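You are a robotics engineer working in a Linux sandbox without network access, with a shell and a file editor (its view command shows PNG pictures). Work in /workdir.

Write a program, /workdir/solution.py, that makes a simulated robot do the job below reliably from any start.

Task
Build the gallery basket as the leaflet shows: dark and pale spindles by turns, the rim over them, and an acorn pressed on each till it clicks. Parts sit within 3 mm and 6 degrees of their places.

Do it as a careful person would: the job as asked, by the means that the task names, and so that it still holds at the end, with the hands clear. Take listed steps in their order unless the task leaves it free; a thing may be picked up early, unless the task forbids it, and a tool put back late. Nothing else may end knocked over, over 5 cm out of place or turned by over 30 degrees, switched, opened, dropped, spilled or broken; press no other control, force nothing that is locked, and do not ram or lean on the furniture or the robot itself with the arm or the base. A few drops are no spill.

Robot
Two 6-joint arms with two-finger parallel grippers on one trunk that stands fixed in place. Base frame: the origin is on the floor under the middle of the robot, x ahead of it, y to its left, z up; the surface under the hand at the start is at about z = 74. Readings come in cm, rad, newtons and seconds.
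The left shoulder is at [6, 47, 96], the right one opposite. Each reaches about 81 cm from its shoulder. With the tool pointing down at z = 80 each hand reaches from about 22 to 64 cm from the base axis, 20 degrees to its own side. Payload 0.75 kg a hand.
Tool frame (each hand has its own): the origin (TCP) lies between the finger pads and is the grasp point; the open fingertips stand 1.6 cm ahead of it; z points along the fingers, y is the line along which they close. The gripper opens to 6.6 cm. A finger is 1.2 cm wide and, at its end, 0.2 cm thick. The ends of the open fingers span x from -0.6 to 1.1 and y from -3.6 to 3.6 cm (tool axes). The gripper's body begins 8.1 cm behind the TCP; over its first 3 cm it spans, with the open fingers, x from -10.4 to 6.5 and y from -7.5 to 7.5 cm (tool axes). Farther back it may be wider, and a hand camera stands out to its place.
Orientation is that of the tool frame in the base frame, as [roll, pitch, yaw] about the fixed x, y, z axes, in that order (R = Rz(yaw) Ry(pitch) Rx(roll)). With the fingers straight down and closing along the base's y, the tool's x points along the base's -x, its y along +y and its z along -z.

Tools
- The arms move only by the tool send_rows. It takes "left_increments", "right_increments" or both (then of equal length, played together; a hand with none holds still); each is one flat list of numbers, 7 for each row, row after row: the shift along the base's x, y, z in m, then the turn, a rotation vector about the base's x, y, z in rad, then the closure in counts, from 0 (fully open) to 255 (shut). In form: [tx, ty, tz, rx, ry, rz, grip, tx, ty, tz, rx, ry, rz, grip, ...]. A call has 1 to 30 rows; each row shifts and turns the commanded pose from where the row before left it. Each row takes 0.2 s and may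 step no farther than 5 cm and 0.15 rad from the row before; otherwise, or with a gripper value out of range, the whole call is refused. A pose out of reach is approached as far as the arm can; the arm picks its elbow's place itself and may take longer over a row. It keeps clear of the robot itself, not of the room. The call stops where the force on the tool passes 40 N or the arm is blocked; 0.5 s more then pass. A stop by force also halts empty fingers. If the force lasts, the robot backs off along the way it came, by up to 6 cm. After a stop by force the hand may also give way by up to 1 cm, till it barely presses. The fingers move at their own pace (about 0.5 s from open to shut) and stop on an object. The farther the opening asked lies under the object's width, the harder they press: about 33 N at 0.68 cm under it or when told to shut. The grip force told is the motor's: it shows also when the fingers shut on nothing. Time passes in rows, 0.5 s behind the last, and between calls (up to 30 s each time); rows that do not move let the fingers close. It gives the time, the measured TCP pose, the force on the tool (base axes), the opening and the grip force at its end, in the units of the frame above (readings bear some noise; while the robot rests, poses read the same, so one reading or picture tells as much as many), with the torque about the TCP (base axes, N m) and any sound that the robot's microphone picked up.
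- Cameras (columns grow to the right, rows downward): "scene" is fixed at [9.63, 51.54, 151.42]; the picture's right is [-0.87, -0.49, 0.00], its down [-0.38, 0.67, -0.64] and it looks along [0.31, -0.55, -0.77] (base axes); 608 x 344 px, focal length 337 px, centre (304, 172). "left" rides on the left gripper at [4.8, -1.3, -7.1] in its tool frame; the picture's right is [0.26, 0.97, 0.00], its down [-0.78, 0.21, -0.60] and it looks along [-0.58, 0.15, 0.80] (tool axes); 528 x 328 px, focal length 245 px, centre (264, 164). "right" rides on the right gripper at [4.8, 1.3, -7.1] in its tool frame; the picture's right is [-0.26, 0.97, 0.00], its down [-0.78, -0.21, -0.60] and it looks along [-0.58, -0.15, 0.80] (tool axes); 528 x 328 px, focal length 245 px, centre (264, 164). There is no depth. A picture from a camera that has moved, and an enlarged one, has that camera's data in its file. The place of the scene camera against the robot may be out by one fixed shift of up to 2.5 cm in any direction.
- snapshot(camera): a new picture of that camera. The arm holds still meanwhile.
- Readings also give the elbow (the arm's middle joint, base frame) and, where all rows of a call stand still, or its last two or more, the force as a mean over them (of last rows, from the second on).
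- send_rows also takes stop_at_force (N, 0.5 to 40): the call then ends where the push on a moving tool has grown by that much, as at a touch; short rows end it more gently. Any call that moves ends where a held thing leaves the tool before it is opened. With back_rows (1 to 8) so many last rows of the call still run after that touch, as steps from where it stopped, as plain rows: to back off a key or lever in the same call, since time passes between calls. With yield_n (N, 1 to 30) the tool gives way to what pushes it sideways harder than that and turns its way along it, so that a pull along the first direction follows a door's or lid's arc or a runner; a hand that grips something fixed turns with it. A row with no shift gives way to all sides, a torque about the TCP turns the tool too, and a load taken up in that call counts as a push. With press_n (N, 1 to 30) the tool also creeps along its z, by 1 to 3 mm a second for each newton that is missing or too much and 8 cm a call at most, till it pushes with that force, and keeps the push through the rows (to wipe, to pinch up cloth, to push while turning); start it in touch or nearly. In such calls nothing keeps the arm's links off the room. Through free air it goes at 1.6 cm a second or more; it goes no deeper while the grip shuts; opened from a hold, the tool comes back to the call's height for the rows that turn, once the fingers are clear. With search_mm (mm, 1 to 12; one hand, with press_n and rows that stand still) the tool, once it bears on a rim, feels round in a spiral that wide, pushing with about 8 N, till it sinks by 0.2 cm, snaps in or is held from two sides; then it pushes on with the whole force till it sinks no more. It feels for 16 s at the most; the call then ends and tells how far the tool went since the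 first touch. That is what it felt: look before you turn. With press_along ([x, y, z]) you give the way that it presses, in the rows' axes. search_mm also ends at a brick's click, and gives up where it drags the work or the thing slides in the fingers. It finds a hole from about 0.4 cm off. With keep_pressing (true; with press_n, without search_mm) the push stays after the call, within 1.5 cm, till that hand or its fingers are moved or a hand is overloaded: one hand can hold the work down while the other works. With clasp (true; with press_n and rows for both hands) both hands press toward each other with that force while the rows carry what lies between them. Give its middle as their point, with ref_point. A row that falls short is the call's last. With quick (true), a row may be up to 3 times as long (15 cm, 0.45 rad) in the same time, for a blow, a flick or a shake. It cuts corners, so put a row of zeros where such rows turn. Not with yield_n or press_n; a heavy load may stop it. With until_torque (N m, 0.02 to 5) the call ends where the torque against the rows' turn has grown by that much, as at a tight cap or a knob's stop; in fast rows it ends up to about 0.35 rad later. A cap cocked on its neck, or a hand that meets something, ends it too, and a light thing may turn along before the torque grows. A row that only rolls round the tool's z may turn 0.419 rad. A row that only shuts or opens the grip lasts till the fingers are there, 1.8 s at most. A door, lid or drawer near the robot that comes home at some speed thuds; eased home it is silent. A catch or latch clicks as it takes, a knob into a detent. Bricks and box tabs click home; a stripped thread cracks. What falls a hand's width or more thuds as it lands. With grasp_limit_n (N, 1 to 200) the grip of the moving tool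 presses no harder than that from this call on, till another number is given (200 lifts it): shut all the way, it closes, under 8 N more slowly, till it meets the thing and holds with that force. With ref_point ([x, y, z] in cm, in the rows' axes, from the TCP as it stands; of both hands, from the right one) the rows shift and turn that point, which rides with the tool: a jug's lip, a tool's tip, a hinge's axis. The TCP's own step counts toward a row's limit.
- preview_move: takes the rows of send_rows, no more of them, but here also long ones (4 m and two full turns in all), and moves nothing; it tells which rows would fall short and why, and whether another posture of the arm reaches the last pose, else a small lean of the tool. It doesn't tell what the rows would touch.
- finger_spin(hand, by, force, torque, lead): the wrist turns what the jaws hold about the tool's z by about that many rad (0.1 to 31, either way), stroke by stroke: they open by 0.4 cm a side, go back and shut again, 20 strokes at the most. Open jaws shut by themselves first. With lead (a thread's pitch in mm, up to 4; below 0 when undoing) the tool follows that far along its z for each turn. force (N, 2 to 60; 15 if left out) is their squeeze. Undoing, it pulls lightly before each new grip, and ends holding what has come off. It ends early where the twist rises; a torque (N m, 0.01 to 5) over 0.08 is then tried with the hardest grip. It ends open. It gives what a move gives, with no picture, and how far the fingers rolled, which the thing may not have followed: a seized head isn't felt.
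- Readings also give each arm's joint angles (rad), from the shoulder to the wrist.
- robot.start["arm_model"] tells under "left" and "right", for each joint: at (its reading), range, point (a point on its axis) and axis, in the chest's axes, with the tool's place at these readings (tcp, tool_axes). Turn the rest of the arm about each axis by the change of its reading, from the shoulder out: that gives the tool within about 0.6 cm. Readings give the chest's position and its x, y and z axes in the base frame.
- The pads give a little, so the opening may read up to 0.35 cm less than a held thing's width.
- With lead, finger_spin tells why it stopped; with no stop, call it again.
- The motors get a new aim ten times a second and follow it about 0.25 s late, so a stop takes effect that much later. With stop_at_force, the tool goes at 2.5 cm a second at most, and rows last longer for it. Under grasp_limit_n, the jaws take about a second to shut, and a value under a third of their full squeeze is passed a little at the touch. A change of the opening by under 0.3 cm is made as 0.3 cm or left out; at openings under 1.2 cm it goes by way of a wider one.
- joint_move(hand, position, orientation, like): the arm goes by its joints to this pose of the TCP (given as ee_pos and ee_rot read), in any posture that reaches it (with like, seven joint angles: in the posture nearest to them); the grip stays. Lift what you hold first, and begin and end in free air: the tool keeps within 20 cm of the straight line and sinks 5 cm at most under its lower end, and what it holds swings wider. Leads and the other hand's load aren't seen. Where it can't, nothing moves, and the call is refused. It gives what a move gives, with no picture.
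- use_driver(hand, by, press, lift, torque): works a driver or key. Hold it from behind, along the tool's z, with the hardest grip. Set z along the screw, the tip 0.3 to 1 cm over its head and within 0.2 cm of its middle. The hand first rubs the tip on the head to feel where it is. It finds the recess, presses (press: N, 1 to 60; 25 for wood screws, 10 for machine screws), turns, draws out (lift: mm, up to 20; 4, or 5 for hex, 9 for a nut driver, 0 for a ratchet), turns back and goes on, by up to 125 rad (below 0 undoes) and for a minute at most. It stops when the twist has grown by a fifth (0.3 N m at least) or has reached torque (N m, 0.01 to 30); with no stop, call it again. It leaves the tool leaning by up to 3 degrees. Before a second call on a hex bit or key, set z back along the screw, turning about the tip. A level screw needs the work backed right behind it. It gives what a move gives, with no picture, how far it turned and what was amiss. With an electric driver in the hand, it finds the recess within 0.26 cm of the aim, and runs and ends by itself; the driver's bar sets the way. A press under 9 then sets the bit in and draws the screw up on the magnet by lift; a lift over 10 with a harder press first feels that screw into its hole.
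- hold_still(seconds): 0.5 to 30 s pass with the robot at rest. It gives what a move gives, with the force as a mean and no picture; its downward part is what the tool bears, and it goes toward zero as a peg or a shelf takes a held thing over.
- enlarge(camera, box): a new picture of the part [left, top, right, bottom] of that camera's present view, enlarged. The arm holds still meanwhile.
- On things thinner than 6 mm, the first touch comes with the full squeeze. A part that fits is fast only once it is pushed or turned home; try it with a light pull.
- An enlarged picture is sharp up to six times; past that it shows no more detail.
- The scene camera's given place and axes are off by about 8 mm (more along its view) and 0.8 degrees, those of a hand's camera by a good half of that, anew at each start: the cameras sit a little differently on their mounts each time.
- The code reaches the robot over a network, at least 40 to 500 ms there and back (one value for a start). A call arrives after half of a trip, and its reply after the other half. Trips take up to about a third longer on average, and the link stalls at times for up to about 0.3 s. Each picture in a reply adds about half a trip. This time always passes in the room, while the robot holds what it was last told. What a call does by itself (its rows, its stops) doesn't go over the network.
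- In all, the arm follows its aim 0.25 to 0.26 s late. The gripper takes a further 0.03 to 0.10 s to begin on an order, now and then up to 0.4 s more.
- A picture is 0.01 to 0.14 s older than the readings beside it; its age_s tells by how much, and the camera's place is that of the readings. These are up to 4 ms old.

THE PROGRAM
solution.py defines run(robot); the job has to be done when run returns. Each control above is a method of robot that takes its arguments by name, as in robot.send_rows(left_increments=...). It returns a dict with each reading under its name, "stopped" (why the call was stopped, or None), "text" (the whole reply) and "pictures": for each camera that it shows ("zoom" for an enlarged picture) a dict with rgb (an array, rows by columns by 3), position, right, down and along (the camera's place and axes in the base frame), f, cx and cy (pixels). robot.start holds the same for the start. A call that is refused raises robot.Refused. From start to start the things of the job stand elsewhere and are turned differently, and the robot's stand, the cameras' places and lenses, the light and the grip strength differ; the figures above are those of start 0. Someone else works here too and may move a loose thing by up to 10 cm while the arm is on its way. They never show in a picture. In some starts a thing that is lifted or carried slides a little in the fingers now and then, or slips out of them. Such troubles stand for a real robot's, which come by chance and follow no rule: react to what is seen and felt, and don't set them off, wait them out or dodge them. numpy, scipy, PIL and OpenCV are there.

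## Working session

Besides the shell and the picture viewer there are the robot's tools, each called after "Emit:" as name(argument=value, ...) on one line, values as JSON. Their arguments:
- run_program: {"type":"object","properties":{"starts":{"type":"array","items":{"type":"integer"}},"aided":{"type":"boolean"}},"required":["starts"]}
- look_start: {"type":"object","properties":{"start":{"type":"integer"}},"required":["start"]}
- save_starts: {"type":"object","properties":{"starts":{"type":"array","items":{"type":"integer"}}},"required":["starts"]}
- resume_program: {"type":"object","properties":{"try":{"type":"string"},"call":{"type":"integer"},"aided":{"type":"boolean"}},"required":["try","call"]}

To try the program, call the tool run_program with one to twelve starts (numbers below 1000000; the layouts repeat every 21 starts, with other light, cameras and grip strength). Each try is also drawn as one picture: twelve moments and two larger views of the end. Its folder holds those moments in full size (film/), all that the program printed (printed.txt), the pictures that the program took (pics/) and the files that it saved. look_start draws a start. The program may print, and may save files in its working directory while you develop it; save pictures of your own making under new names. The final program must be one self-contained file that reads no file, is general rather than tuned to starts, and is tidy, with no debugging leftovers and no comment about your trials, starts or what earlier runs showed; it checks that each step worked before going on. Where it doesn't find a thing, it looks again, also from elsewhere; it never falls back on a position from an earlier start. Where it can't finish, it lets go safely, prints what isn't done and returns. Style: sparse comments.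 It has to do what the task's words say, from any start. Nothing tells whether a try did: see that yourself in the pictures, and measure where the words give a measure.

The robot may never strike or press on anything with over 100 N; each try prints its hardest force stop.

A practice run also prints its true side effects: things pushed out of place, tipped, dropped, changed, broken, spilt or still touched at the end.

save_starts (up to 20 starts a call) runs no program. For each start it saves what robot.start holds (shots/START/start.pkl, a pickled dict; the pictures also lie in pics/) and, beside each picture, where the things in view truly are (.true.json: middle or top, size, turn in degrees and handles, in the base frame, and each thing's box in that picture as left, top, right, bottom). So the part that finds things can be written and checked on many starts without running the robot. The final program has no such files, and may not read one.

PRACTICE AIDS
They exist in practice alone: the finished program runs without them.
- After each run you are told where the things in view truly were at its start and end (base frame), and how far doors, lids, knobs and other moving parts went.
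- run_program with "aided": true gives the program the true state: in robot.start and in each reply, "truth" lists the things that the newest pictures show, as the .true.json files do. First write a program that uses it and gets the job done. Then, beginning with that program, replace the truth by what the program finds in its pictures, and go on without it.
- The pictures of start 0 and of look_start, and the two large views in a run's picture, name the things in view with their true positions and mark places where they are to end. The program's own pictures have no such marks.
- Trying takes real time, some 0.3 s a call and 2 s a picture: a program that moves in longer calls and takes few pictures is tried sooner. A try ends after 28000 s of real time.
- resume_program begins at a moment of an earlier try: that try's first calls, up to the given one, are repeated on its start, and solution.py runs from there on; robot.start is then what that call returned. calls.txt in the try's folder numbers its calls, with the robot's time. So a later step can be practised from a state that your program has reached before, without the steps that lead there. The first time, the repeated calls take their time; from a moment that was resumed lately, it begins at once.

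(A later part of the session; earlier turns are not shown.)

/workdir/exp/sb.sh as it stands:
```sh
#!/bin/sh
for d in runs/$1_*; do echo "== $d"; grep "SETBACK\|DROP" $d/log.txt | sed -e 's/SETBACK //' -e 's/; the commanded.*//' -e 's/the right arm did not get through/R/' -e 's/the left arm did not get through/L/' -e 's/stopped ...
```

Emit:
run_program(starts=[66,14,15,63,64,65,68,69,70,71,73,74])

```text
start 66: the program ran to its end; ended at 1393 s after 1068 calls; force stops 1, the hardest at 45 N; side effects: none; picture: runs/033_start66/film.png
truly, at the start (base frame, cm): basket dish middle [42.8, 7.5, 74.9], turned -8.0 degrees; walnut spindle middle [53.8, -14.7, 79.6], turned 93.0 degrees; maple spindle middle [53.5, 38.2, 79.6], turned 118.0 degrees; walnut spindle middle [54.0, -19.7, 79.6], turned 93.0 degrees; maple spindle middle [55.9, 33.8, 79.6], turned 118.0 degrees; walnut spindle middle [54.3, -24.7, 79.6], turned 93.0 degrees; maple spindle middle [58.3, 29.4, 79.6], turned 118.0 degrees; walnut spindle middle [54.6, -29.7, 79.6], turned 93.0 degrees; maple spindle middle [60.7, 25.0, 79.6], turned 118.0 degrees; basket rim middle [36.5, 35.4, 74.6], turned -71.0 degrees; acorn finial middle [35.7, -10.3, 74.9], turned -147.0 degrees; acorn finial middle [59.5, 11.5, 74.9], turned 114.0 degrees; acorn finial middle [57.7, -1.5, 74.9], turned -147.0 degrees; acorn finial middle [44.1, -17.8, 74.9], turned 175.0 degrees; acorn finial middle [36.4, -19.7, 74.9], turned -175.0 degrees; acorn finial middle [37.5, -36.8, 74.9], turned -167.0 degrees
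truly, at the end (base frame, cm): basket dish middle [35.9, -0.9, 74.9], turned -16.0 degrees; walnut spindle middle [42.7, 2.8, 79.4], turned 104.0 degrees; maple spindle middle [28.4, 1.2, 79.4], turned 63.0 degrees; walnut spindle middle [32.1, 5.9, 79.4], turned 146.0 degrees; maple spindle middle [38.0, 6.5, 79.5], turned 81.0 degrees; walnut spindle middle [39.7, -7.8, 79.4], turned 144.0 degrees; walnut spindle middle [29.1, -4.7, 79.4], turned 136.0 degrees; maple spindle middle [43.4, -3.1, 79.5], turned 88.0 degrees; basket rim middle [35.9, -1.0, 82.6], turned -106.0 degrees; acorn finial middle [43.4, -3.1, 84.4], turned 144.0 degrees; acorn finial middle [32.1, 5.9, 84.4], turned -100.0 degrees; acorn finial middle [29.1, -4.7, 84.4], turned -42.0 degrees; acorn finial middle [39.7, -7.8, 84.4], turned 100.0 degrees; acorn finial middle [33.7, -8.4, 84.4], turned 94.0 degrees; acorn finial middle [38.0, 6.5, 84.4], turned 17.0 degrees; acorn finial middle [42.7, 2.8, 84.4], turned -52.0 degrees
seated [4, 4, 1, 8] unclicked 0 setbacks 1

start 14: the program ran to its end; ended at 1558 s after 1273 calls; force stops 0; side effects: none; picture: runs/033_start14/film.png
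truly, at the start (base frame, cm): basket dish middle [57.1, 10.6, 74.9], turned -90.0 degrees; walnut spindle middle [60.8, -5.1, 79.6], turned 85.0 degrees; maple spindle middle [61.4, 43.6, 79.6], turned 83.0 degrees; walnut spindle middle [60.3, -10.1, 79.6], turned 85.0 degrees; maple spindle middle [60.8, 38.6, 79.6], turned 83.0 degrees; walnut spindle middle [59.9, -15.1, 79.6], turned 85.0 degrees; maple spindle middle [60.2, 33.6, 79.6], turned 83.0 degrees; walnut spindle middle [59.4, -20.1, 79.6], turned 85.0 degrees; maple spindle middle [59.6, 28.7, 79.6], turned 83.0 degrees; basket rim middle [43.4, 43.0, 74.6], turned -171.0 degrees; acorn finial middle [51.4, 23.8, 74.9], turned -107.0 degrees; acorn finial middle [67.2, -15.5, 74.9], turned -98.0 degrees; acorn finial middle [46.5, 28.1, 74.9], turned 34.0 degrees; acorn finial middle [37.7, 10.5, 74.9], turned 141.0 degrees; acorn finial middle [37.3, -13.9, 74.9], turned 26.0 degrees; acorn finial middle [47.4, -9.8, 74.9], turned 29.0 degrees
truly, at the end (base frame, cm): basket dish middle [42.1, -1.0, 74.9], turned -96.0 degrees; walnut spindle middle [48.1, 3.9, 79.4], turned 90.0 degrees; maple spindle middle [49.8, -1.8, 79.4], turned 24.0 degrees; walnut spindle middle [37.2, 5.1, 79.4], turned 109.0 degrees; maple spindle middle [42.9, 6.8, 79.4], turned 40.0 degrees; walnut spindle middle [47.0, -7.1, 79.4], turned 90.0 degrees; walnut spindle middle [36.0, -5.9, 79.4], turned 102.0 degrees; maple spindle middle [41.3, -8.8, 79.4], turned 49.0 degrees; basket rim middle [42.1, -1.0, 82.6], turned 129.0 degrees; acorn finial middle [42.9, 6.8, 84.4], turned -94.0 degrees; acorn finial middle [47.0, -7.1, 84.4], turned -66.0 degrees; acorn finial middle [37.2, 5.1, 84.4], turned -147.0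 degrees; acorn finial middle [48.1, 3.9, 84.4], turned -1.0 degrees; acorn finial middle [34.3, -0.2, 84.4], turned -172.0 degrees; acorn finial middle [49.8, -1.8, 84.4], turned 135.0 degrees; acorn finial middle [41.3, -8.8, 84.4], turned -46.0 degrees
seated [4, 4, 1, 8] unclicked 0 setbacks 4

start 15: the program ran to its end; ended at 1578 s after 1152 calls; force stops 0; side effects: none; picture: runs/033_start15/film.png
truly, at the start (base frame, cm): basket dish middle [53.9, -0.7, 74.9], turned -180.0 degrees; walnut spindle middle [54.9, -19.6, 79.6], turned 93.0 degrees; maple spindle middle [61.1, 30.7, 79.6], turned 72.0 degrees; walnut spindle middle [55.1, -24.6, 79.6], turned 93.0 degrees; maple spindle middle [59.6, 25.9, 79.6], turned 72.0 degrees; walnut spindle middle [55.4, -29.6, 79.6], turned 93.0 degrees; maple spindle middle [58.0, 21.1, 79.6], turned 72.0 degrees; walnut spindle middle [55.7, -34.6, 79.6], turned 93.0 degrees; maple spindle middle [56.5, 16.4, 79.6], turned 72.0 degrees; basket rim middle [40.9, 20.7, 74.6], turned -101.0 degrees; acorn finial middle [29.5, -32.1, 74.9], turned 121.0 degrees; acorn finial middle [47.6, -22.9, 74.9], turned -78.0 degrees; acorn finial middle [41.6, -32.0, 74.9], turned 115.0 degrees; acorn finial middle [58.0, -13.2, 74.9], turned -76.0 degrees; acorn finial middle [35.1, -46.2, 74.9], turned 146.0 degrees; acorn finial middle [45.0, -43.0, 74.9], turned -26.0 degrees
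truly, at the end (base frame, cm): basket dish middle [36.7, -0.2, 74.9], turned -176.0 degrees; walnut spindle middle [41.9, 5.7, 79.4], turned 126.0 degrees; maple spindle middle [36.2, 7.6, 79.4], turned 35.0 degrees; maple spindle middle [28.9, -0.8, 79.4], turned 70.0 degrees; walnut spindle middle [42.6, -5.3, 79.4], turned 118.0 degrees; maple spindle middle [44.5, 0.3, 79.4], turned 45.0 degrees; walnut spindle middle [31.6, -6.1, 79.4], turned 131.0 degrees; maple spindle middle [37.3, -8.0, 79.4], turned 38.0 degrees; basket rim middle [36.7, -0.2, 82.6], turned -86.0 degrees; acorn finial middle [42.6, -5.3, 84.4], turned 0.0 degrees; acorn finial middle [31.6, -6.1, 84.4], turned 163.0 degrees; acorn finial middle [28.9, -0.8, 84.4], turned 111.0 degrees; acorn finial middle [36.2, 7.6, 84.4], turned 10.0 degrees; acorn finial middle [44.5, 0.3, 84.4], turned 98.0 degrees; acorn finial middle [30.8, 4.9, 84.4], turned 21.0 degrees; acorn finial middle [37.3, -8.0, 84.4], turned 130.0 degrees
seated [4, 4, 1, 8] unclicked 0 setbacks 2

start 63: the program ran to its end; ended at 2207 s after 1348 calls; force stops 0; side effects: none; picture: runs/033_start63/film.png
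truly, at the start (base frame, cm): basket dish middle [45.2, -5.1, 74.9], turned -89.0 degrees; walnut spindle middle [59.2, -23.4, 79.6], turned 91.0 degrees; maple spindle middle [54.5, 33.0, 79.6], turned 85.0 degrees; walnut spindle middle [59.3, -28.4, 79.6], turned 91.0 degrees; maple spindle middle [54.1, 28.0, 79.6], turned 85.0 degrees; walnut spindle middle [59.4, -33.4, 79.6], turned 91.0 degrees; maple spindle middle [53.6, 23.0, 79.6], turned 85.0 degrees; walnut spindle middle [59.5, -38.4, 79.6], turned 91.0 degrees; maple spindle middle [53.2, 18.1, 79.6], turned 85.0 degrees; basket rim middle [37.6, 24.1, 74.6], turned 108.0 degrees; acorn finial middle [48.9, -34.6, 74.9], turned 158.0 degrees; acorn finial middle [41.2, -25.6, 74.9], turned -33.0 degrees; acorn finial middle [38.7, -33.4, 74.9], turned -76.0 degrees; acorn finial middle [29.6, -2.3, 74.9], turned 57.0 degrees; acorn finial middle [41.9, -38.7, 74.9], turned -132.0 degrees; acorn finial middle [51.5, -29.6, 74.9], turned 178.0 degrees
truly, at the end (base frame, cm): basket dish middle [36.6, -0.8, 74.9], turned -87.0 degrees; walnut spindle middle [41.7, 5.2, 79.5], turned 125.0 degrees; maple spindle middle [36.1, 7.2, 79.5], turned 49.0 degrees; walnut spindle middle [30.7, 4.6, 79.5], turned 135.0 degrees; maple spindle middle [28.8, -1.1, 79.5], turned 35.0 degrees; walnut spindle middle [42.4, -6.1, 79.4], turned 126.0 degrees; maple spindle middle [44.3, -0.5, 79.5], turned 54.0 degrees; maple spindle middle [37.0, -8.6, 79.5], turned 56.0 degrees; basket rim middle [36.4, -0.4, 83.9], turned 49.0 degrees; acorn finial middle [48.9, -34.6, 74.9], turned 158.0 degrees; acorn finial middle [41.2, -25.6, 74.9], turned -33.0 degrees; acorn finial middle [38.7, -33.4, 74.9], turned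 -76.0 degrees; acorn finial middle [37.8, 24.3, 75.2], turned -50.0 degrees; acorn finial middle [41.9, -38.7, 74.9], turned -132.0 degrees; acorn finial middle [51.5, -29.6, 74.9], turned 178.0 degrees; acorn finial middle [40.4, -20.2, 74.9], turned 41.0 degrees
Not done: 1 rim part(s) not in place
Not done: 8 acorn part(s) not in place
seated [4, 4, 0, 0] unclicked 0 setbacks 29

start 64: the program ran to its end; ended at 1527 s after 1074 calls; force stops 0; side effects: none; picture: runs/033_start64/film.png
truly, at the start (base frame, cm): basket dish middle [45.0, 18.4, 74.9], turned -179.0 degrees; maple spindle middle [61.3, 39.6, 79.6], turned 88.0 degrees; walnut spindle middle [53.5, -3.9, 79.6], turned 98.0 degrees; maple spindle middle [61.2, 34.6, 79.6], turned 88.0 degrees; walnut spindle middle [54.2, -8.8, 79.6], turned 98.0 degrees; maple spindle middle [61.1, 29.6, 79.6], turned 88.0 degrees; walnut spindle middle [55.0, -13.8, 79.6], turned 98.0 degrees; maple spindle middle [60.9, 24.6, 79.6], turned 88.0 degrees; basket rim middle [40.9, 45.0, 74.6], turned 179.0 degrees; acorn finial middle [61.3, -7.9, 74.9], turned 63.0 degrees; acorn finial middle [38.5, -10.7, 74.9], turned 124.0 degrees; acorn finial middle [67.2, -21.9, 74.9], turned 145.0 degrees; acorn finial middle [37.5, 4.9, 74.9], turned 61.0 degrees; acorn finial middle [31.4, -23.5, 74.9], turned 58.0 degrees; acorn finial middle [45.2, -12.7, 74.9], turned -127.0 degrees; acorn finial middle [28.2, 0.1, 74.9], turned -70.0 degrees
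truly, at the end (base frame, cm): basket dish middle [38.3, -0.8, 74.9], turned 169.0 degrees; walnut spindle middle [44.8, 3.5, 79.4], turned 109.0 degrees; maple spindle middle [30.7, 0.7, 79.4], turned 38.0 degrees; walnut spindle middle [34.0, 5.7, 79.4], turned 119.0 degrees; maple spindle middle [39.8, 6.8, 79.4], turned 54.0 degrees; maple spindle middle [36.8, -8.4, 79.4], turned 45.0 degrees; walnut spindle middle [31.8, -5.1, 79.4], turned 132.0 degrees; basket rim middle [38.3, -0.8, 82.6], turned 79.0 degrees; acorn finial middle [44.8, 3.5, 84.4], turned 92.0 degrees; acorn finial middle [31.8, -5.1, 84.4], turned 14.0 degrees; acorn finial middle [39.8, 6.8, 84.4], turned 86.0 degrees; acorn finial middle [30.7, 0.7, 84.4], turned -135.0 degrees; acorn finial middle [42.6, -7.3, 84.4], turned 85.0 degrees; acorn finial middle [46.0, -2.4, 84.4], turned 155.0 degrees; acorn finial middle [36.8, -8.4, 84.4], turned 138.0 degrees; acorn finial middle [34.0, 5.7, 84.4], turned 9.0 degrees
seated [4, 4, 1, 8] unclicked 0 setbacks 0

start 65: the program ran to its end; ended at 1837 s after 1354 calls; force stops 0; side effects: none; picture: runs/033_start65/film.png
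truly, at the start (base frame, cm): basket dish middle [49.6, -3.7, 74.9], turned -91.0 degrees; walnut spindle middle [56.1, -19.0, 79.6], turned 94.0 degrees; maple spindle middle [60.6, 29.7, 79.6], turned 71.0 degrees; walnut spindle middle [56.5, -24.0, 79.6], turned 94.0 degrees; maple spindle middle [59.0, 25.0, 79.6], turned 71.0 degrees; walnut spindle middle [56.9, -28.9, 79.6], turned 94.0 degrees; maple spindle middle [57.3, 20.3, 79.6], turned 71.0 degrees; walnut spindle middle [57.3, -33.9, 79.6], turned 94.0 degrees; maple spindle middle [55.7, 15.6, 79.6], turned 71.0 degrees; basket rim middle [36.8, 20.2, 74.6], turned -178.0 degrees; acorn finial middle [62.6, -3.3, 74.9], turned -76.0 degrees; acorn finial middle [29.6, -13.3, 74.9], turned 46.0 degrees; acorn finial middle [48.5, -29.8, 74.9], turned -84.0 degrees; acorn finial middle [31.4, -2.0, 74.9], turned -139.0 degrees; acorn finial middle [62.9, -8.2, 74.9], turned 124.0 degrees; acorn finial middle [42.4, -16.1, 74.9], turned 51.0 degrees
truly, at the end (base frame, cm): basket dish middle [37.8, -1.4, 74.9], turned -91.0 degrees; walnut spindle middle [43.4, 4.0, 79.4], turned 120.0 degrees; maple spindle middle [30.0, -1.3, 79.4], turned 31.0 degrees; walnut spindle middle [43.2, -7.1, 79.4], turned 126.0 degrees; maple spindle middle [45.6, -1.6, 79.4], turned 41.0 degrees; walnut spindle middle [32.2, -6.9, 79.4], turned 139.0 degrees; maple spindle middle [37.7, -9.2, 79.5], turned 41.0 degrees; basket rim middle [37.8, -1.4, 82.6], turned 179.0 degrees; acorn finial middle [66.1, -2.0, 74.8], turned -110.0 degrees; acorn finial middle [32.2, -6.9, 84.4], turned 93.0 degrees; acorn finial middle [37.7, -9.2, 84.4], turned 4.0 degrees; acorn finial middle [38.0, 6.4, 84.4], turned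 123.0 degrees; acorn finial middle [45.6, -1.6, 84.4], turned 98.0 degrees; acorn finial middle [43.2, -7.1, 84.4], turned -8.0 degrees; drive disc middle [43.0, -61.5, 74.4], turned -90.0 degrees; mill spring middle [40.0, -69.5, 74.9], turned -90.0 degrees
Not done: 1 acorn part(s) not in place
seated [4, 4, 1, 7] unclicked 0 setbacks 29

start 68: the program ran to its end; ended at 1894 s after 1209 calls; force stops 0; side effects: none; picture: runs/033_start68/film.png
truly, at the start (base frame, cm): basket dish middle [43.1, 17.3, 74.9], turned -89.0 degrees; walnut spindle middle [48.9, -4.8, 79.6], turned 88.0 degrees; maple spindle middle [49.8, 47.4, 79.6], turned 78.0 degrees; walnut spindle middle [48.8, -9.8, 79.6], turned 88.0 degrees; maple spindle middle [48.8, 42.5, 79.6], turned 78.0 degrees; walnut spindle middle [48.6, -14.8, 79.6], turned 88.0 degrees; maple spindle middle [47.7, 37.6, 79.6], turned 78.0 degrees; walnut spindle middle [48.4, -19.8, 79.6], turned 88.0 degrees; maple spindle middle [46.7, 32.7, 79.6], turned 78.0 degrees; basket rim middle [28.8, 38.9, 74.6], turned 170.0 degrees; acorn finial middle [54.5, 0.6, 74.9], turned 37.0 degrees; acorn finial middle [59.1, -5.7, 74.9], turned -33.0 degrees; acorn finial middle [37.8, -9.0, 74.9], turned -7.0 degrees; acorn finial middle [65.6, -18.0, 74.9], turned -59.0 degrees; acorn finial middle [49.8, 1.7, 74.9], turned 100.0 degrees; acorn finial middle [28.3, -1.0, 74.9], turned 16.0 degrees
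truly, at the end (base frame, cm): basket dish middle [35.4, -2.7, 74.9], turned -113.0 degrees; walnut spindle middle [42.6, 0.1, 79.4], turned 93.0 degrees; maple spindle middle [28.2, 0.4, 79.4], turned 8.0 degrees; walnut spindle middle [32.5, 4.5, 79.4], turned 108.0 degrees; maple spindle middle [38.5, 4.4, 79.4], turned 24.0 degrees; walnut spindle middle [38.2, -10.0, 79.4], turned 98.0 degrees; maple spindle middle [32.2, -9.9, 79.4], turned 17.0 degrees; walnut spindle middle [28.1, -5.6, 79.4], turned 115.0 degrees; maple spindle middle [42.5, -5.9, 79.4], turned 42.0 degrees; basket rim middle [35.4, -2.8, 82.6], turned 66.0 degrees; acorn finial middle [28.1, -5.6, 84.4], turned 5.0 degrees; acorn finial middle [38.2, -10.0, 84.4], turned -39.0 degrees; acorn finial middle [42.5, -5.9, 84.4], turned 158.0 degrees; acorn finial middle [42.6, 0.1, 84.4], turned -25.0 degrees; acorn finial middle [28.2, 0.4, 84.4], turned 6.0 degrees; acorn finial middle [38.5, 4.4, 84.4], turned -5.0 degrees
seated [4, 4, 1, 8] unclicked 0 setbacks 4

start 69: the program ran to its end; ended at 1548 s after 1196 calls; force stops 0; side effects: none; picture: runs/033_start69/film.png
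truly, at the start (base frame, cm): basket dish middle [37.7, 12.3, 74.9], turned 177.0 degrees; walnut spindle middle [51.8, -5.7, 79.6], turned 90.0 degrees; maple spindle middle [54.0, 37.5, 79.6], turned 93.0 degrees; walnut spindle middle [51.8, -10.7, 79.6], turned 90.0 degrees; maple spindle middle [54.3, 32.5, 79.6], turned 93.0 degrees; walnut spindle middle [51.9, -15.7, 79.6], turned 90.0 degrees; maple spindle middle [54.5, 27.5, 79.6], turned 93.0 degrees; walnut spindle middle [51.9, -20.7, 79.6], turned 90.0 degrees; maple spindle middle [54.8, 22.5, 79.6], turned 93.0 degrees; basket rim middle [36.9, 35.0, 74.6], turned 75.0 degrees; acorn finial middle [59.0, 0.2, 74.9], turned 10.0 degrees; acorn finial middle [35.6, -8.9, 74.9], turned 162.0 degrees; acorn finial middle [31.0, -19.9, 74.9], turned -75.0 degrees; acorn finial middle [27.8, -33.9, 74.9], turned 139.0 degrees; acorn finial middle [42.9, -8.5, 74.9], turned 52.0 degrees; acorn finial middle [28.5, -11.8, 74.9], turned -92.0 degrees
truly, at the end (base frame, cm): basket dish middle [33.5, -0.7, 74.9], turned 170.0 degrees; walnut spindle middle [39.9, 3.8, 79.4], turned 109.0 degrees; maple spindle middle [34.9, 7.0, 79.4], turned 42.0 degrees; walnut spindle middle [29.0, 5.7, 79.4], turned 119.0 degrees; maple spindle middle [25.8, 0.6, 79.4], turned 37.0 degrees; walnut spindle middle [38.0, -7.1, 79.4], turned 98.0 degrees; maple spindle middle [41.2, -2.0, 79.4], turned 57.0 degrees; walnut spindle middle [27.2, -5.2, 79.4], turned 123.0 degrees; maple spindle middle [32.2, -8.4, 79.4], turned 61.0 degrees; basket rim middle [33.5, -0.7, 82.6], turned 35.0 degrees; acorn finial middle [34.9, 7.0, 84.4], turned -123.0 degrees; acorn finial middle [25.8, 0.6, 84.4], turned -6.0 degrees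; acorn finial middle [29.0, 5.7, 84.4], turned 28.0 degrees; acorn finial middle [27.2, -5.2, 84.4], turned -49.0 degrees; acorn finial middle [41.2, -2.0, 84.4], turned 169.0 degrees; acorn finial middle [39.9, 3.8, 84.4], turned 14.0 degrees
seated [4, 4, 1, 8] unclicked 0 setbacks 1

start 70: the program ran to its end; ended at 1399 s after 1045 calls; force stops 0; side effects: none; picture: runs/033_start70/film.png
truly, at the start (base frame, cm): basket dish middle [41.8, 7.4, 74.9], turned -96.0 degrees; walnut spindle middle [56.8, -1.1, 79.6], turned 90.0 degrees; maple spindle middle [55.0, 37.7, 79.6], turned 87.0 degrees; walnut spindle middle [56.7, -6.1, 79.6], turned 90.0 degrees; maple spindle middle [54.8, 32.7, 79.6], turned 87.0 degrees; walnut spindle middle [56.7, -11.1, 79.6], turned 90.0 degrees; maple spindle middle [54.5, 27.7, 79.6], turned 87.0 degrees; walnut spindle middle [56.6, -16.1, 79.6], turned 90.0 degrees; maple spindle middle [54.2, 22.7, 79.6], turned 87.0 degrees; basket rim middle [30.0, 34.8, 74.6], turned 58.0 degrees; acorn finial middle [41.4, -29.2, 74.9], turned -58.0 degrees; acorn finial middle [46.9, -13.6, 74.9], turned -163.0 degrees; acorn finial middle [49.9, -23.0, 74.9], turned 37.0 degrees; acorn finial middle [34.6, -7.2, 74.9], turned 82.0 degrees; acorn finial middle [26.9, -12.8, 74.9], turned -172.0 degrees; acorn finial middle [29.1, -6.0, 74.9], turned 37.0 degrees
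truly, at the end (base frame, cm): basket dish middle [34.6, -2.1, 74.9], turned -106.0 degrees; walnut spindle middle [41.4, 1.7, 79.4], turned 117.0 degrees; maple spindle middle [36.7, 5.4, 79.4], turned 41.0 degrees; walnut spindle middle [30.8, 4.7, 79.4], turned 109.0 degrees; maple spindle middle [27.1, 0.1, 79.4], turned 35.0 degrees; walnut spindle middle [38.4, -8.9, 79.4], turned 104.0 degrees; maple spindle middle [32.5, -9.6, 79.4], turned 41.0 degrees; walnut spindle middle [27.8, -5.9, 79.4], turned 126.0 degrees; maple spindle middle [42.1, -4.2, 79.4], turned 62.0 degrees; basket rim middle [34.6, -2.1, 82.6], turned -16.0 degrees; acorn finial middle [32.5, -9.6, 84.4], turned 98.0 degrees; acorn finial middle [41.4, 1.7, 84.4], turned 157.0 degrees; acorn finial middle [42.1, -4.2, 84.4], turned 7.0 degrees; acorn finial middle [30.8, 4.7, 84.4], turned -129.0 degrees; acorn finial middle [38.4, -8.9, 84.4], turned -9.0 degrees; acorn finial middle [27.8, -5.9, 84.4], turned 44.0 degrees
seated [4, 4, 1, 8] unclicked 0 setbacks 0

start 71: the program ran to its end; ended at 1917 s after 1261 calls; force stops 0; side effects: none; picture: runs/033_start71/film.png
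truly, at the start (base frame, cm): basket dish middle [37.0, 12.1, 74.9], turned 2.0 degrees; walnut spindle middle [58.4, 1.0, 79.6], turned 91.0 degrees; maple spindle middle [56.9, 43.3, 79.6], turned 79.0 degrees; walnut spindle middle [58.4, -4.0, 79.6], turned 91.0 degrees; maple spindle middle [55.9, 38.4, 79.6], turned 79.0 degrees; walnut spindle middle [58.5, -9.0, 79.6], turned 91.0 degrees; maple spindle middle [55.0, 33.5, 79.6], turned 79.0 degrees; walnut spindle middle [58.6, -14.0, 79.6], turned 91.0 degrees; maple spindle middle [54.0, 28.6, 79.6], turned 79.0 degrees; basket rim middle [36.9, 39.2, 74.6], turned -82.0 degrees; acorn finial middle [50.5, 8.2, 74.9], turned 114.0 degrees; acorn finial middle [43.9, -17.9, 74.9], turned 90.0 degrees; acorn finial middle [37.1, -1.2, 74.9], turned 24.0 degrees; acorn finial middle [51.9, -15.2, 74.9], turned 146.0 degrees; acorn finial middle [41.3, -11.9, 74.9], turned -71.0 degrees; acorn finial middle [47.1, -9.7, 74.9], turned 74.0 degrees
truly, at the end (base frame, cm): basket dish middle [37.1, -1.0, 74.9], turned -6.0 degrees; walnut spindle middle [42.0, -7.1, 79.4], turned 76.0 degrees; maple spindle middle [37.9, 6.7, 79.4], turned 22.0 degrees; walnut spindle middle [43.2, 3.9, 79.4], turned 106.0 degrees; maple spindle middle [29.4, -0.2, 79.4], turned 21.0 degrees; walnut spindle middle [32.2, 5.0, 79.4], turned 129.0 degrees; walnut spindle middle [31.0, -5.9, 79.4], turned 115.0 degrees; maple spindle middle [36.3, -8.8, 79.4], turned 36.0 degrees; basket rim middle [37.1, -1.0, 82.6], turned -96.0 degrees; acorn finial middle [32.2, 5.0, 84.4], turned 79.0 degrees; acorn finial middle [42.0, -7.1, 84.4], turned 171.0 degrees; acorn finial middle [44.9, -1.8, 84.4], turned 92.0 degrees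; acorn finial middle [29.4, -0.2, 84.4], turned 159.0 degrees; acorn finial middle [37.9, 6.7, 84.4], turned 146.0 degrees; acorn finial middle [43.2, 3.9, 84.4], turned 11.0 degrees; acorn finial middle [31.1, -5.9, 84.4], turned 145.0 degrees
seated [4, 4, 1, 8] unclicked 0 setbacks 2

start 73: the program ran to its end; ended at 2518 s after 1605 calls; force stops 1, the hardest at 40 N; side effects: none; picture: runs/033_start73/film.png
truly, at the start (base frame, cm): basket dish middle [53.6, 5.9, 74.9], turned -90.0 degrees; walnut spindle middle [50.8, -9.5, 79.6], turned 99.0 degrees; maple spindle middle [62.6, 39.2, 79.6], turned 85.0 degrees; walnut spindle middle [51.6, -14.5, 79.6], turned 99.0 degrees; maple spindle middle [62.2, 34.2, 79.6], turned 85.0 degrees; walnut spindle middle [52.4, -19.4, 79.6], turned 99.0 degrees; maple spindle middle [61.8, 29.2, 79.6], turned 85.0 degrees; walnut spindle middle [53.2, -24.3, 79.6], turned 99.0 degrees; maple spindle middle [61.4, 24.3, 79.6], turned 85.0 degrees; basket rim middle [44.0, 36.3, 74.6], turned 168.0 degrees; acorn finial middle [66.6, 12.4, 74.9], turned 158.0 degrees; acorn finial middle [47.6, -32.9, 74.9], turned -33.0 degrees; acorn finial middle [67.0, -32.7, 74.9], turned 32.0 degrees; acorn finial middle [38.5, 10.4, 74.9], turned 156.0 degrees; acorn finial middle [40.6, -11.6, 74.9], turned 145.0 degrees; acorn finial middle [44.5, -18.8, 74.9], turned 133.0 degrees
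truly, at the end (base frame, cm): basket dish middle [43.6, 2.4, 74.9], turned -93.0 degrees; walnut spindle middle [49.4, 7.6, 79.4], turned 118.0 degrees; maple spindle middle [44.0, 10.2, 79.4], turned 60.0 degrees; maple spindle middle [35.8, 2.8, 79.4], turned 35.0 degrees; maple spindle middle [51.4, 2.0, 79.4], turned 59.0 degrees; walnut spindle middle [37.8, -2.9, 79.4], turned 131.0 degrees; maple spindle middle [43.2, -5.4, 79.4], turned 50.0 degrees; basket rim middle [43.6, 2.4, 82.6], turned 87.0 degrees; acorn finial middle [44.0, 10.2, 84.4], turned -81.0 degrees; acorn finial middle [43.2, -5.4, 84.4], turned -18.0 degrees; acorn finial middle [51.4, 2.0, 84.5], turned 89.0 degrees; acorn finial middle [38.3, 8.2, 84.4], turned -141.0 degrees; acorn finial middle [37.8, -2.9, 84.4], turned 104.0 degrees; acorn finial middle [48.8, -3.4, 84.4], turned 154.0 degrees; acorn finial middle [49.4, 7.6, 84.4], turned -36.0 degrees; acorn finial middle [35.8, 2.8, 84.4], turned -169.0 degrees
Not done: 1 acorn(s) did not click
seated [4, 4, 1, 8] unclicked 1 setbacks 33

start 74: the program ran to its end; ended at 1720 s after 1392 calls; force stops 0; side effects: none; picture: runs/033_start74/film.png
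truly, at the start (base frame, cm): basket dish middle [44.4, 12.1, 74.9], turned -92.0 degrees; walnut spindle middle [46.6, -2.5, 79.6], turned 111.0 degrees; maple spindle middle [51.2, 43.1, 79.6], turned 87.0 degrees; walnut spindle middle [48.4, -7.2, 79.6], turned 111.0 degrees; maple spindle middle [50.9, 38.1, 79.6], turned 87.0 degrees; walnut spindle middle [50.1, -11.8, 79.6], turned 111.0 degrees; maple spindle middle [50.7, 33.1, 79.6], turned 87.0 degrees; walnut spindle middle [51.9, -16.5, 79.6], turned 111.0 degrees; maple spindle middle [50.4, 28.1, 79.6], turned 87.0 degrees; basket rim middle [33.3, 42.2, 74.6], turned -92.0 degrees; acorn finial middle [63.0, -9.2, 74.9], turned 95.0 degrees; acorn finial middle [39.8, 27.3, 74.9], turned -68.0 degrees; acorn finial middle [40.2, -18.1, 74.9], turned -79.0 degrees; acorn finial middle [28.7, 8.6, 74.9], turned -154.0 degrees; acorn finial middle [35.6, -11.1, 74.9], turned -96.0 degrees; acorn finial middle [33.6, -5.1, 74.9], turned 122.0 degrees
truly, at the end (base frame, cm): basket dish middle [30.9, 2.2, 74.9], turned -113.0 degrees; walnut spindle middle [38.1, 5.2, 79.4], turned 117.0 degrees; maple spindle middle [23.7, 5.2, 79.4], turned 54.0 degrees; walnut spindle middle [28.0, 9.4, 79.4], turned 127.0 degrees; maple spindle middle [33.9, 9.4, 79.4], turned 53.0 degrees; walnut spindle middle [33.9, -5.0, 79.4], turned 129.0 degrees; maple spindle middle [27.9, -5.0, 79.5], turned 42.0 degrees; walnut spindle middle [23.7, -0.7, 79.5], turned 81.0 degrees; maple spindle middle [38.1, -0.8, 79.4], turned 53.0 degrees; basket rim middle [30.9, 2.2, 82.6], turned -113.0 degrees; acorn finial middle [38.1, 5.2, 84.4], turned 146.0 degrees; acorn finial middle [28.0, 9.4, 84.4], turned -21.0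 degrees; acorn finial middle [23.7, -0.7, 84.4], turned -77.0 degrees; acorn finial middle [33.9, 9.4, 84.4], turned -25.0 degrees; acorn finial middle [23.7, 5.2, 84.4], turned -158.0 degrees; acorn finial middle [27.9, -5.0, 84.4], turned 112.0 degrees
seated [4, 4, 1, 8] unclicked 0 setbacks 20
```

```bash
cd /workdir; ls; wc -l src/*; exp/sb.sh 033 | cut -c1-400 | head -60
```

```text
build.sh
exp
log.txt
pics
res.sh
runs
shots
solution.py
src
start0
tile.py
tmp
  163 src/10_geometry.py
  361 src/20_vision.py
  312 src/30_arm.py
  126 src/35_room.py
  309 src/40_hands.py
  483 src/50_job.py
 1754 total
== runs/033_start14
[281] DROP [ 59.73 -14.88  85.37]
[283] the dark part slipped out of the fingers
[609] the rim part does not go all the way down
[855] the acorn part is not where it was
== runs/033_start15
[401] DROP [47.54 10.21 94.12]
[403] the pale part slipped out of the fingers
[466] the pale part does not go all the way down
== runs/033_start63
[505] the rim part did not stay in its place
[536] the rim is not to be seen
== runs/033_start64
== runs/033_start65
[565] the acorn part cannot be taken where it lies
[791] R: : the held thing left the tool
[792] the acorn part slipped out of the fingers
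[827] the acorn part cannot be taken where it lies
[1096] the acorn part is given up where it lies
[1128] the acorn part cannot be taken where it lies
[1139] the acorn part is given up where it lies
[1172] the acorn part cannot be taken where it lies
== runs/033_start66
[144] R: : the force on the tool passed its limit at 45 N (the reading
== runs/033_start68
[327] the dark part is not where it was
[572] the pale part is not where it was
== runs/033_start69
[565] the rim part does not go all the way down
== runs/033_start70
== runs/033_start71
[121] the acorn part is not where it was
[1191] an acorn is not on its peg
== runs/033_start73
[851] an acorn is not on its peg
[1027] an acorn did not click
[1475] R: : the force on the tool passed its limit at 40 N (the readin
[1495] an acorn did not click
== runs/033_start74
[1045] R: : the held thing left the tool
[1063] an acorn did not click
[1370] R: : the held thing left the tool
```

```bash
cd /workdir; cat src/40_hands.py
```

```text
BOLD = 0.4  # The share of the usual safety margins that is kept where there is no other way.
RANK_COST = 0.2
ASIDE = (0, 0.5, -0.5)  # Repeated looks at a thing come from these sides in turn.


class Bench:
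    """What is known about the table, and how to look at, take and put down parts on it."""

    def __init__(self, robot):
        self.arms = self.left, self.right = Arm(robot, "left"), Arm(robot, "right")
        self.room, self.parts, self.astray = None, [], None

    @property
    def free(self):
        return [arm for arm in self.arms if not arm.load]

    def lose(self, part, message):
        """Strikes a part off the map, so that it will be looked for."""
        part.lost, part.seat = True, part.seat if part.round else None
        if not part.round:
            self.parts.remove(part)
            self.astray = part.kind
        for arm in self.arms:
            if arm.load is part:
                arm.load = None
        raise Trouble(message % part.kind)

    def posts(self, *without):
        return np.vstack([self.room.posts] + [part.posts() for part in self.parts if part not in without])

    def leeway(self, T, posts, opening, load=None, care=1.0):
        """Room to spare round a hand at this pose; the farther from the fingertips, the more is kept back."""
        points = hand_points(opening)
        kept = np.clip(0.15 + 0.12 * (TIP[2] - points[:, 2]), 0, 1.1)
        if load is not None:
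            points, kept = np.vstack([points, load]), np.r_[kept, np.full(len(load), 0.9)]
        points = apply(T, points)
        platform = np.maximum(points[:, 0] - PLATFORM_FRONT, points[:, 2] - PLATFORM_TOP)
        return (np.min([clearances(points, posts), platform, points[:, 2] - TABLE + 0.45 * care * (kept < 0.3)], 0)
                - kept * care).min()

    def travel(self, arm, T, **options):
        """Goes to a pose by the joints, as high over things as is needed."""
        for other in self.arms:
            if other is not arm and not other.parked:
                self.park(other)
        self.cross(arm, T, **options)

    def cross(self, arm, T, **options):
        start, goal, up = arm.q, arm.posture(T), np.zeros(6)
        if self.room:
            posts, load = self.posts(arm.load), arm.burden()
            ends = [self.leeway(arm.tool(q), posts, arm.opening, load) for q in (start, goal)]
            shares = np.linspace(0, 1, 17)[1:-1]
            wanted = np.minimum(1.8, np.minimum(ends[0] + 12 * shares, ends[1] + 12 * (1 - shares)) - 0.3)
            while up[1] > -0.5 and not all(
                    self.leeway(arm.tool(start + up + (goal - start) * u), posts, arm.opening, load) > least
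                    for u, least in zip(shares, wanted)):
                up[1] -= 0.04
        if up[1]:
            arm.swing(start + up)
            arm.swing(goal + up)
        arm.swing(goal, **options)

    def park(self, arm):
        self.cross(arm, pose(arm.base * (1, 1, 0) + (27, 0, TABLE + 35), hand_axes(0, 0)))
        arm.parked = True

    def lookout(self, arm, target, distance, turn=0.0, tilt=-0.3, roll=0.0, lowest=16):
        """A pose near the one asked for from which the arm sees the target."""
        posts = self.posts(arm.load) if self.room else None
        for k in range(25):
            R = hand_axes(arm.outward(target) + turn * 0.97 ** k, tilt + 0.05 * k) @ rot(UP * roll)
            for more in range(0, 20, 2):
                T = arm.viewpoint(target, R, distance + more, 0.2)
                if T[2, 3] > TABLE + lowest and (posts is None or self.leeway(T, posts, OPEN, arm.burden()) > 2):
                    if arm.comfort(T) > 0.24:
                        return T
                    break
        return None

    def peer(self, target, distance, lowest=6, aside=0.0):
        """Brings the nearer hand's camera to look at a point, with nothing in between if it can."""
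        posts, found = self.posts(), []
        for arm in self.free:
            for turn in (0, 0.6, -0.6, 1.2, -1.2):
                T = self.lookout(arm, target, distance, turn + aside, lowest=lowest) if gap(target, arm.base) < 78 else None
                if T is not None:
                    ray = unit((T @ arm.true_mount())[:3, 3] - target)
                    hidden = clearances(target + ray * np.arange(4, 16)[:, None], posts).min() < 1.2
                    found.append((2 * hidden + 0.01 * gap(target, arm.base) + 0.1 * abs(turn) - ray[2], arm, T))
                    if not hidden:
                        break
        if not found:
            raise Trouble("a part lies out of reach")
        _, arm, T = min(found, key=lambda option: option[0])
        if arm.grip:
            arm.fingers(OPEN)
        self.travel(arm, T, rest=1)
        return arm

    def refit(self, part, view, shift):
        """Updates a resting part from a close picture."""
        fit = part.rest_fit(view, part.T, shift)
        log('  refit', part.kind, between(part.T, fit.T), 'share %.2f n %d' % (fit.share, fit.count))
        if fit.share < 0.5 or fit.count < 25:
            self.lose(part, "the %s part is not where it was")
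        part.T = fit.T

    def examine(self, part):
        """Looks at an acorn or a fallen spindle from close by and finds how it lies."""
        arm = self.peer(part.middle, 19, aside=ASIDE[part.snags // 2 % 3])
        view = arm.look(apply(part.T, part.hull()), 3.0)
        patch = part.middle + np.dstack([*np.mgrid[-2.5:2.6:0.1, -2.5:2.6:0.1], np.zeros((51, 51))])
        blobs = peaks(ndimage.gaussian_filter(view.colour(part.kind, patch), 6), patch, 2.0, 0.35)
        if not blobs:
            self.lose(part, "the %s part is not where it was")
        if part.kind == "acorn":
            middle = min(blobs, key=lambda blob: gap(blob[0], part.middle))[0]
            guesses = [pose(middle - UP * 0.94)] + [lying(middle, yaw, 1.0, droop) for droop in (0, 0.25)
                                                    for yaw in np.arange(0, 6.28, np.pi / 6)]
        else:
            middle, yaw = apply(part.T, UP * part.length / 2), heading(part.T[:3, 2])
            guesses = [lying(middle + toward(yaw) * slide, yaw + turn, part.length / 2)
                       for turn in (0, np.pi) for slide in np.arange(-1.5, 1.6, 0.5)]
        fits = [part.rest_fit(view, T, 0.4) for T in guesses]
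        log('  examine', np.array([fit.share for fit in fits]))
        part.T = max(fits, key=lambda fit: fit.share + 0.3 * min(fit.T[2, 2], 0)).T
        self.refit(part, view, 0.4)

    def easiest(self, arm, T, grip, spins, posts, opening, care=1.0):
        """The cost and the tool pose of the easiest turn about its axis to grip a part that is at T."""
        options = []
        for spin in spins:
            tool = T @ spin @ grip
            if tool[2, 2] < -0.55 and abs(tool[2, 1]) < 0.4:
                q = arm.posture(tool)
                comfort = min(arm.comfort(shifted(tool, way)) for way in (0, UP * 3, unit(UP - tool[:3, 2]) * 4.5))
                if comfort > 0.08 * (care - 1):
                    options.append((1 + tool[2, 2] + 6 * tool[2, 1] ** 2 + 0.04 * abs(q[5]) + 0.1 * abs(q[3])
                                    + 1.5 * max(0.25 - comfort, 0) + 0.3 * max(0.9 - q[2], 0), tool))
        best = (np.inf, None)
        for cost, tool in sorted(options, key=lambda option: option[0]):
            if cost > best[0]:
                break
            leeway = self.leeway(tool, posts, opening, care=care)
            if leeway > 0 and cost + max(0.5 - leeway, 0) < best[0]:
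                best = (cost + max(0.5 - leeway, 0), tool)
        return best

    def choose(self, arm, part, grip, goals, posts, opening, care):
        """The cost, the tool pose and the goal that suit this grip best, the first goals being preferred."""
        best = (np.inf, None, None)
        for rank, goal in enumerate(goals):
            if RANK_COST * rank < best[0]:
                cost, tool = self.easiest(arm, goal, grip, part.spins, posts, opening, care)
                if cost + RANK_COST * rank < best[0]:
                    best = (cost + RANK_COST * rank, tool, goal)
        return best

    def plan(self, part, goals, care=1.0):
        """The easiest way to take a part to one of the poses that goals(arm) gives: arm, grip, width and goal."""
        posts, takes, best = self.posts(part), [], (4.0 if care == 1 else np.inf, None)
        for arm in self.free:
            if gap(part.T[:3, 3], arm.base) < 80:
                for grip, width in part.grips(care < 1):
                    cost, tool = self.easiest(arm, part.T, grip, part.spins, posts, width + 1.4, care)
                    if tool is not None:
                        cost += 2 * sum(hand is arm and way @ tool[:3, 2] > 0.99 for hand, way in part.failed)
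                        takes.append((cost, arm, tool, width))
        known = {}
        for cost, arm, tool, width in sorted(takes, key=lambda take: take[0]):
            if cost > best[0]:
                break
            grip = inv(part.T) @ tool
            if arm not in known:
                known[arm] = goals(arm)
            more, _, goal = self.choose(arm, part, grip, known[arm], posts, width + 1.4, care)
            if cost + more < best[0]:
                best = (cost + more, (arm, grip, width, goal))
        log('plan', part.kind, part.T[:3, 3], part.T[:3, 2], 'cost %.2f' % best[0], best[1] and (best[1][0].side, (part.T @ best[1][1])[:3, 2], best[1][3][:3, 3]))
        return best[1]

    def take(self, arm, part, grip, width):
        """Picks a part up, looking at it twice on the way."""
        def at(distance):
            T = part.T @ grip
            tips = apply(T, hand_points(width + 1.4))[:, 2].min() - TABLE
            return shifted(T, unit(UP - T[:3, 2]) * distance + UP * max(0.08 - tips, 0))

        def check(shift):
            self.refit(part, arm.look(apply(part.T, part.hull()), 1.5), shift)
            if arm.comfort(at(0)) < -0.1:
                raise Trouble("a part lies out of reach")

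        over = 2.0 if part.round or part.kind == "acorn" else 2.5
        part.failed.append((arm, at(0)[:3, 2]))
        arm.fingers(min(width + 3.0, OPEN))
        self.travel(arm, at(over + 2.5), rest=1)
        arm.settle(at(over + 2.5), within=1.5, height=1.5, lean=0.15, tries=2)
        check(0.8)
        for _ in range(3):
            arm.line(at(over + 0.2), 1.0)
            arm.settle(at(over), within=0.25, height=0.4, lean=0.04)
            check(0.3)
            arm.fingers(width + 1.4)
            arm.line(at(0.8), 0.7)
            arm.settle(at(0.5), within=0.2, height=0.3, tries=2)
            arm.settle(at(0.03), within=0.15, height=0.13, tries=5)
            log('  at grip', between(at(0), arm.tool()))
            arm.grip = 255
            arm.play([], rest=4)
            log('  gripped', arm.opening, between(at(0), arm.tool()))
            if -0.4 < arm.opening - width < 0.15:
                break
            arm.fingers(width + 1.4)
        else:
            raise Trouble("the fingers did not close on the part as expected")
        arm.load, arm.hold, arm.width, part.failed = part, inv(arm.tool()) @ part.T, arm.opening, []
        arm.hold[1, 3] -= apply(arm.hold @ grip, TIP)[1]
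        arm.rise(3.5, 0.6)

    def check_grip(self, arm):
        if arm.opening < 0.6 * arm.width - 0.1:
            self.lose(arm.load, "the %s part slipped out of the fingers")

    def feel(self, arm):
        """Finds how the part sits in the fingers now."""
        part = arm.load
        self.check_grip(arm)
        T, axes = arm.tool() @ arm.hold, arm.tool()[:3, :3]
        pivot = apply(inv(arm.hold), TIP - UP * 0.5)
        view = arm.look(None if part.round else apply(T, part.hull()), 2.0)
        fits = []
        for turn in (0, 0.1, -0.1, 0.22, -0.22, 0.36, -0.36, 0.55, -0.55):
            guess = nudge(T @ pose(pivot), np.r_[0, 0, 0, axes[:, 1] * turn]) @ pose(-pivot)
            fits.append(part.fit([view], guess, [0.2, 0.1, 0.2, 0.04, 0.1, 0.03], 0.6, pivot, axes))
            if fits[-1].share > 0.75:
                break
        fit = max(fits, key=lambda fit: fit.share - 0.3 * np.linalg.norm(fit.T[:3, 2] - T[:3, 2]))
        log('  in hand', between(arm.hold, inv(arm.tool()) @ fit.T), 'shares', np.array([fit.share for fit in fits]), fit.count)
        if fit.share < (0.35 if part.round else 0.5):
            raise Trouble("the part in the fingers is not to be seen")
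        arm.hold = inv(arm.tool()) @ fit.T

    def holding_at(self, arm, goal):
        """The tool pose nearest to the present one that has the held part at the goal, whatever its turn."""
        T = arm.tool() @ arm.hold
        R = turn_onto(T[:3, 2], goal[:3, 2]) @ T[:3, :3]
        if arm.load.round:
            R = rot(UP * wrap(heading(goal[:3, 0]) - heading(R[:, 0]), np.pi / 4)) @ R
        return pose(goal[:3, 3], R) @ inv(arm.hold)

    def carry(self, arm, goals, height):
        """Brings the held part to this height over the goal that suits the grip best; returns that goal, if any."""
        self.check_grip(arm)
        part, posts = arm.load, self.posts(arm.load)
        for care in (1.0, BOLD):
            _, tool, goal = self.choose(arm, part, inv(arm.hold), goals, posts, arm.width + 0.8, care)
            if goal is not None:
                self.travel(arm, shifted(tool, UP * height), rest=1)
                self.check_grip(arm)
                return goal
        return None

    def release(self, arm, T):
        part, arm.load = arm.load, None
        part.T = T
        arm.fingers(arm.width + 1.3)
        arm.rise(3.5, 0.7)

    def set_down(self, arm, goals):
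        """Sets the held part down in one of these poses that suits the grip; tells whether one did."""
        goal = self.carry(arm, goals, 2.5)
        if goal is not None:
            T = self.holding_at(arm, goal)
            arm.line(shifted(T, UP * 0.8), 0.7)
            arm.settle(shifted(T, UP * 0.6), within=0.3, tries=2)
            arm.lower(shifted(T, UP * 0.03), arm.hold[:3, 3], 0.3)
            self.release(arm, arm.tool() @ arm.hold)
        return goal is not None

    def enter(self, arm, aim, mouth):
        """Starts the held part into its place, which aim() finds; mouth is the height at which it first can touch."""
        clicks = arm.clicks
        for attempt in range(6):
            goal = aim()
            self.feel(arm)
            T, foot = self.holding_at(arm, goal), arm.hold[:3, 3]
            if arm.comfort(T) < -0.12:
                raise Trouble("the part cannot be put in its place as it is held")
            # A blocked hand creeps away from the shoulder, so it starts a little short of the middle.
            inside = shifted(T, UP * (mouth - 0.6) - 0.07 * toward(arm.outward(T[:3, 3])))
            arm.line(shifted(inside, UP * 1.5), 0.7)
            arm.settle(shifted(inside, UP), foot, within=0.09)
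            log('  hover', apply(arm.tool(), foot) - goal[:3, 3] - UP * mouth)
            left = arm.lower(inside, foot, 0.4)
            if left > 0.2:
                arm.wiggle(3, 0.2)
                log('   lower', apply(arm.tool(), foot) - apply(inside, foot), 'wiggled')
                left = arm.lower(inside, foot, 0.3)
            if left < 0.2 and gap(apply(arm.tool(), foot), goal[:3, 3]) < 0.5 or arm.clicks > clicks:
                log('  entered', attempt)
                return T, goal
            log('  missed')
            arm.rise(2.4, 0.7)
        raise Trouble("the part would not go into its place")
```

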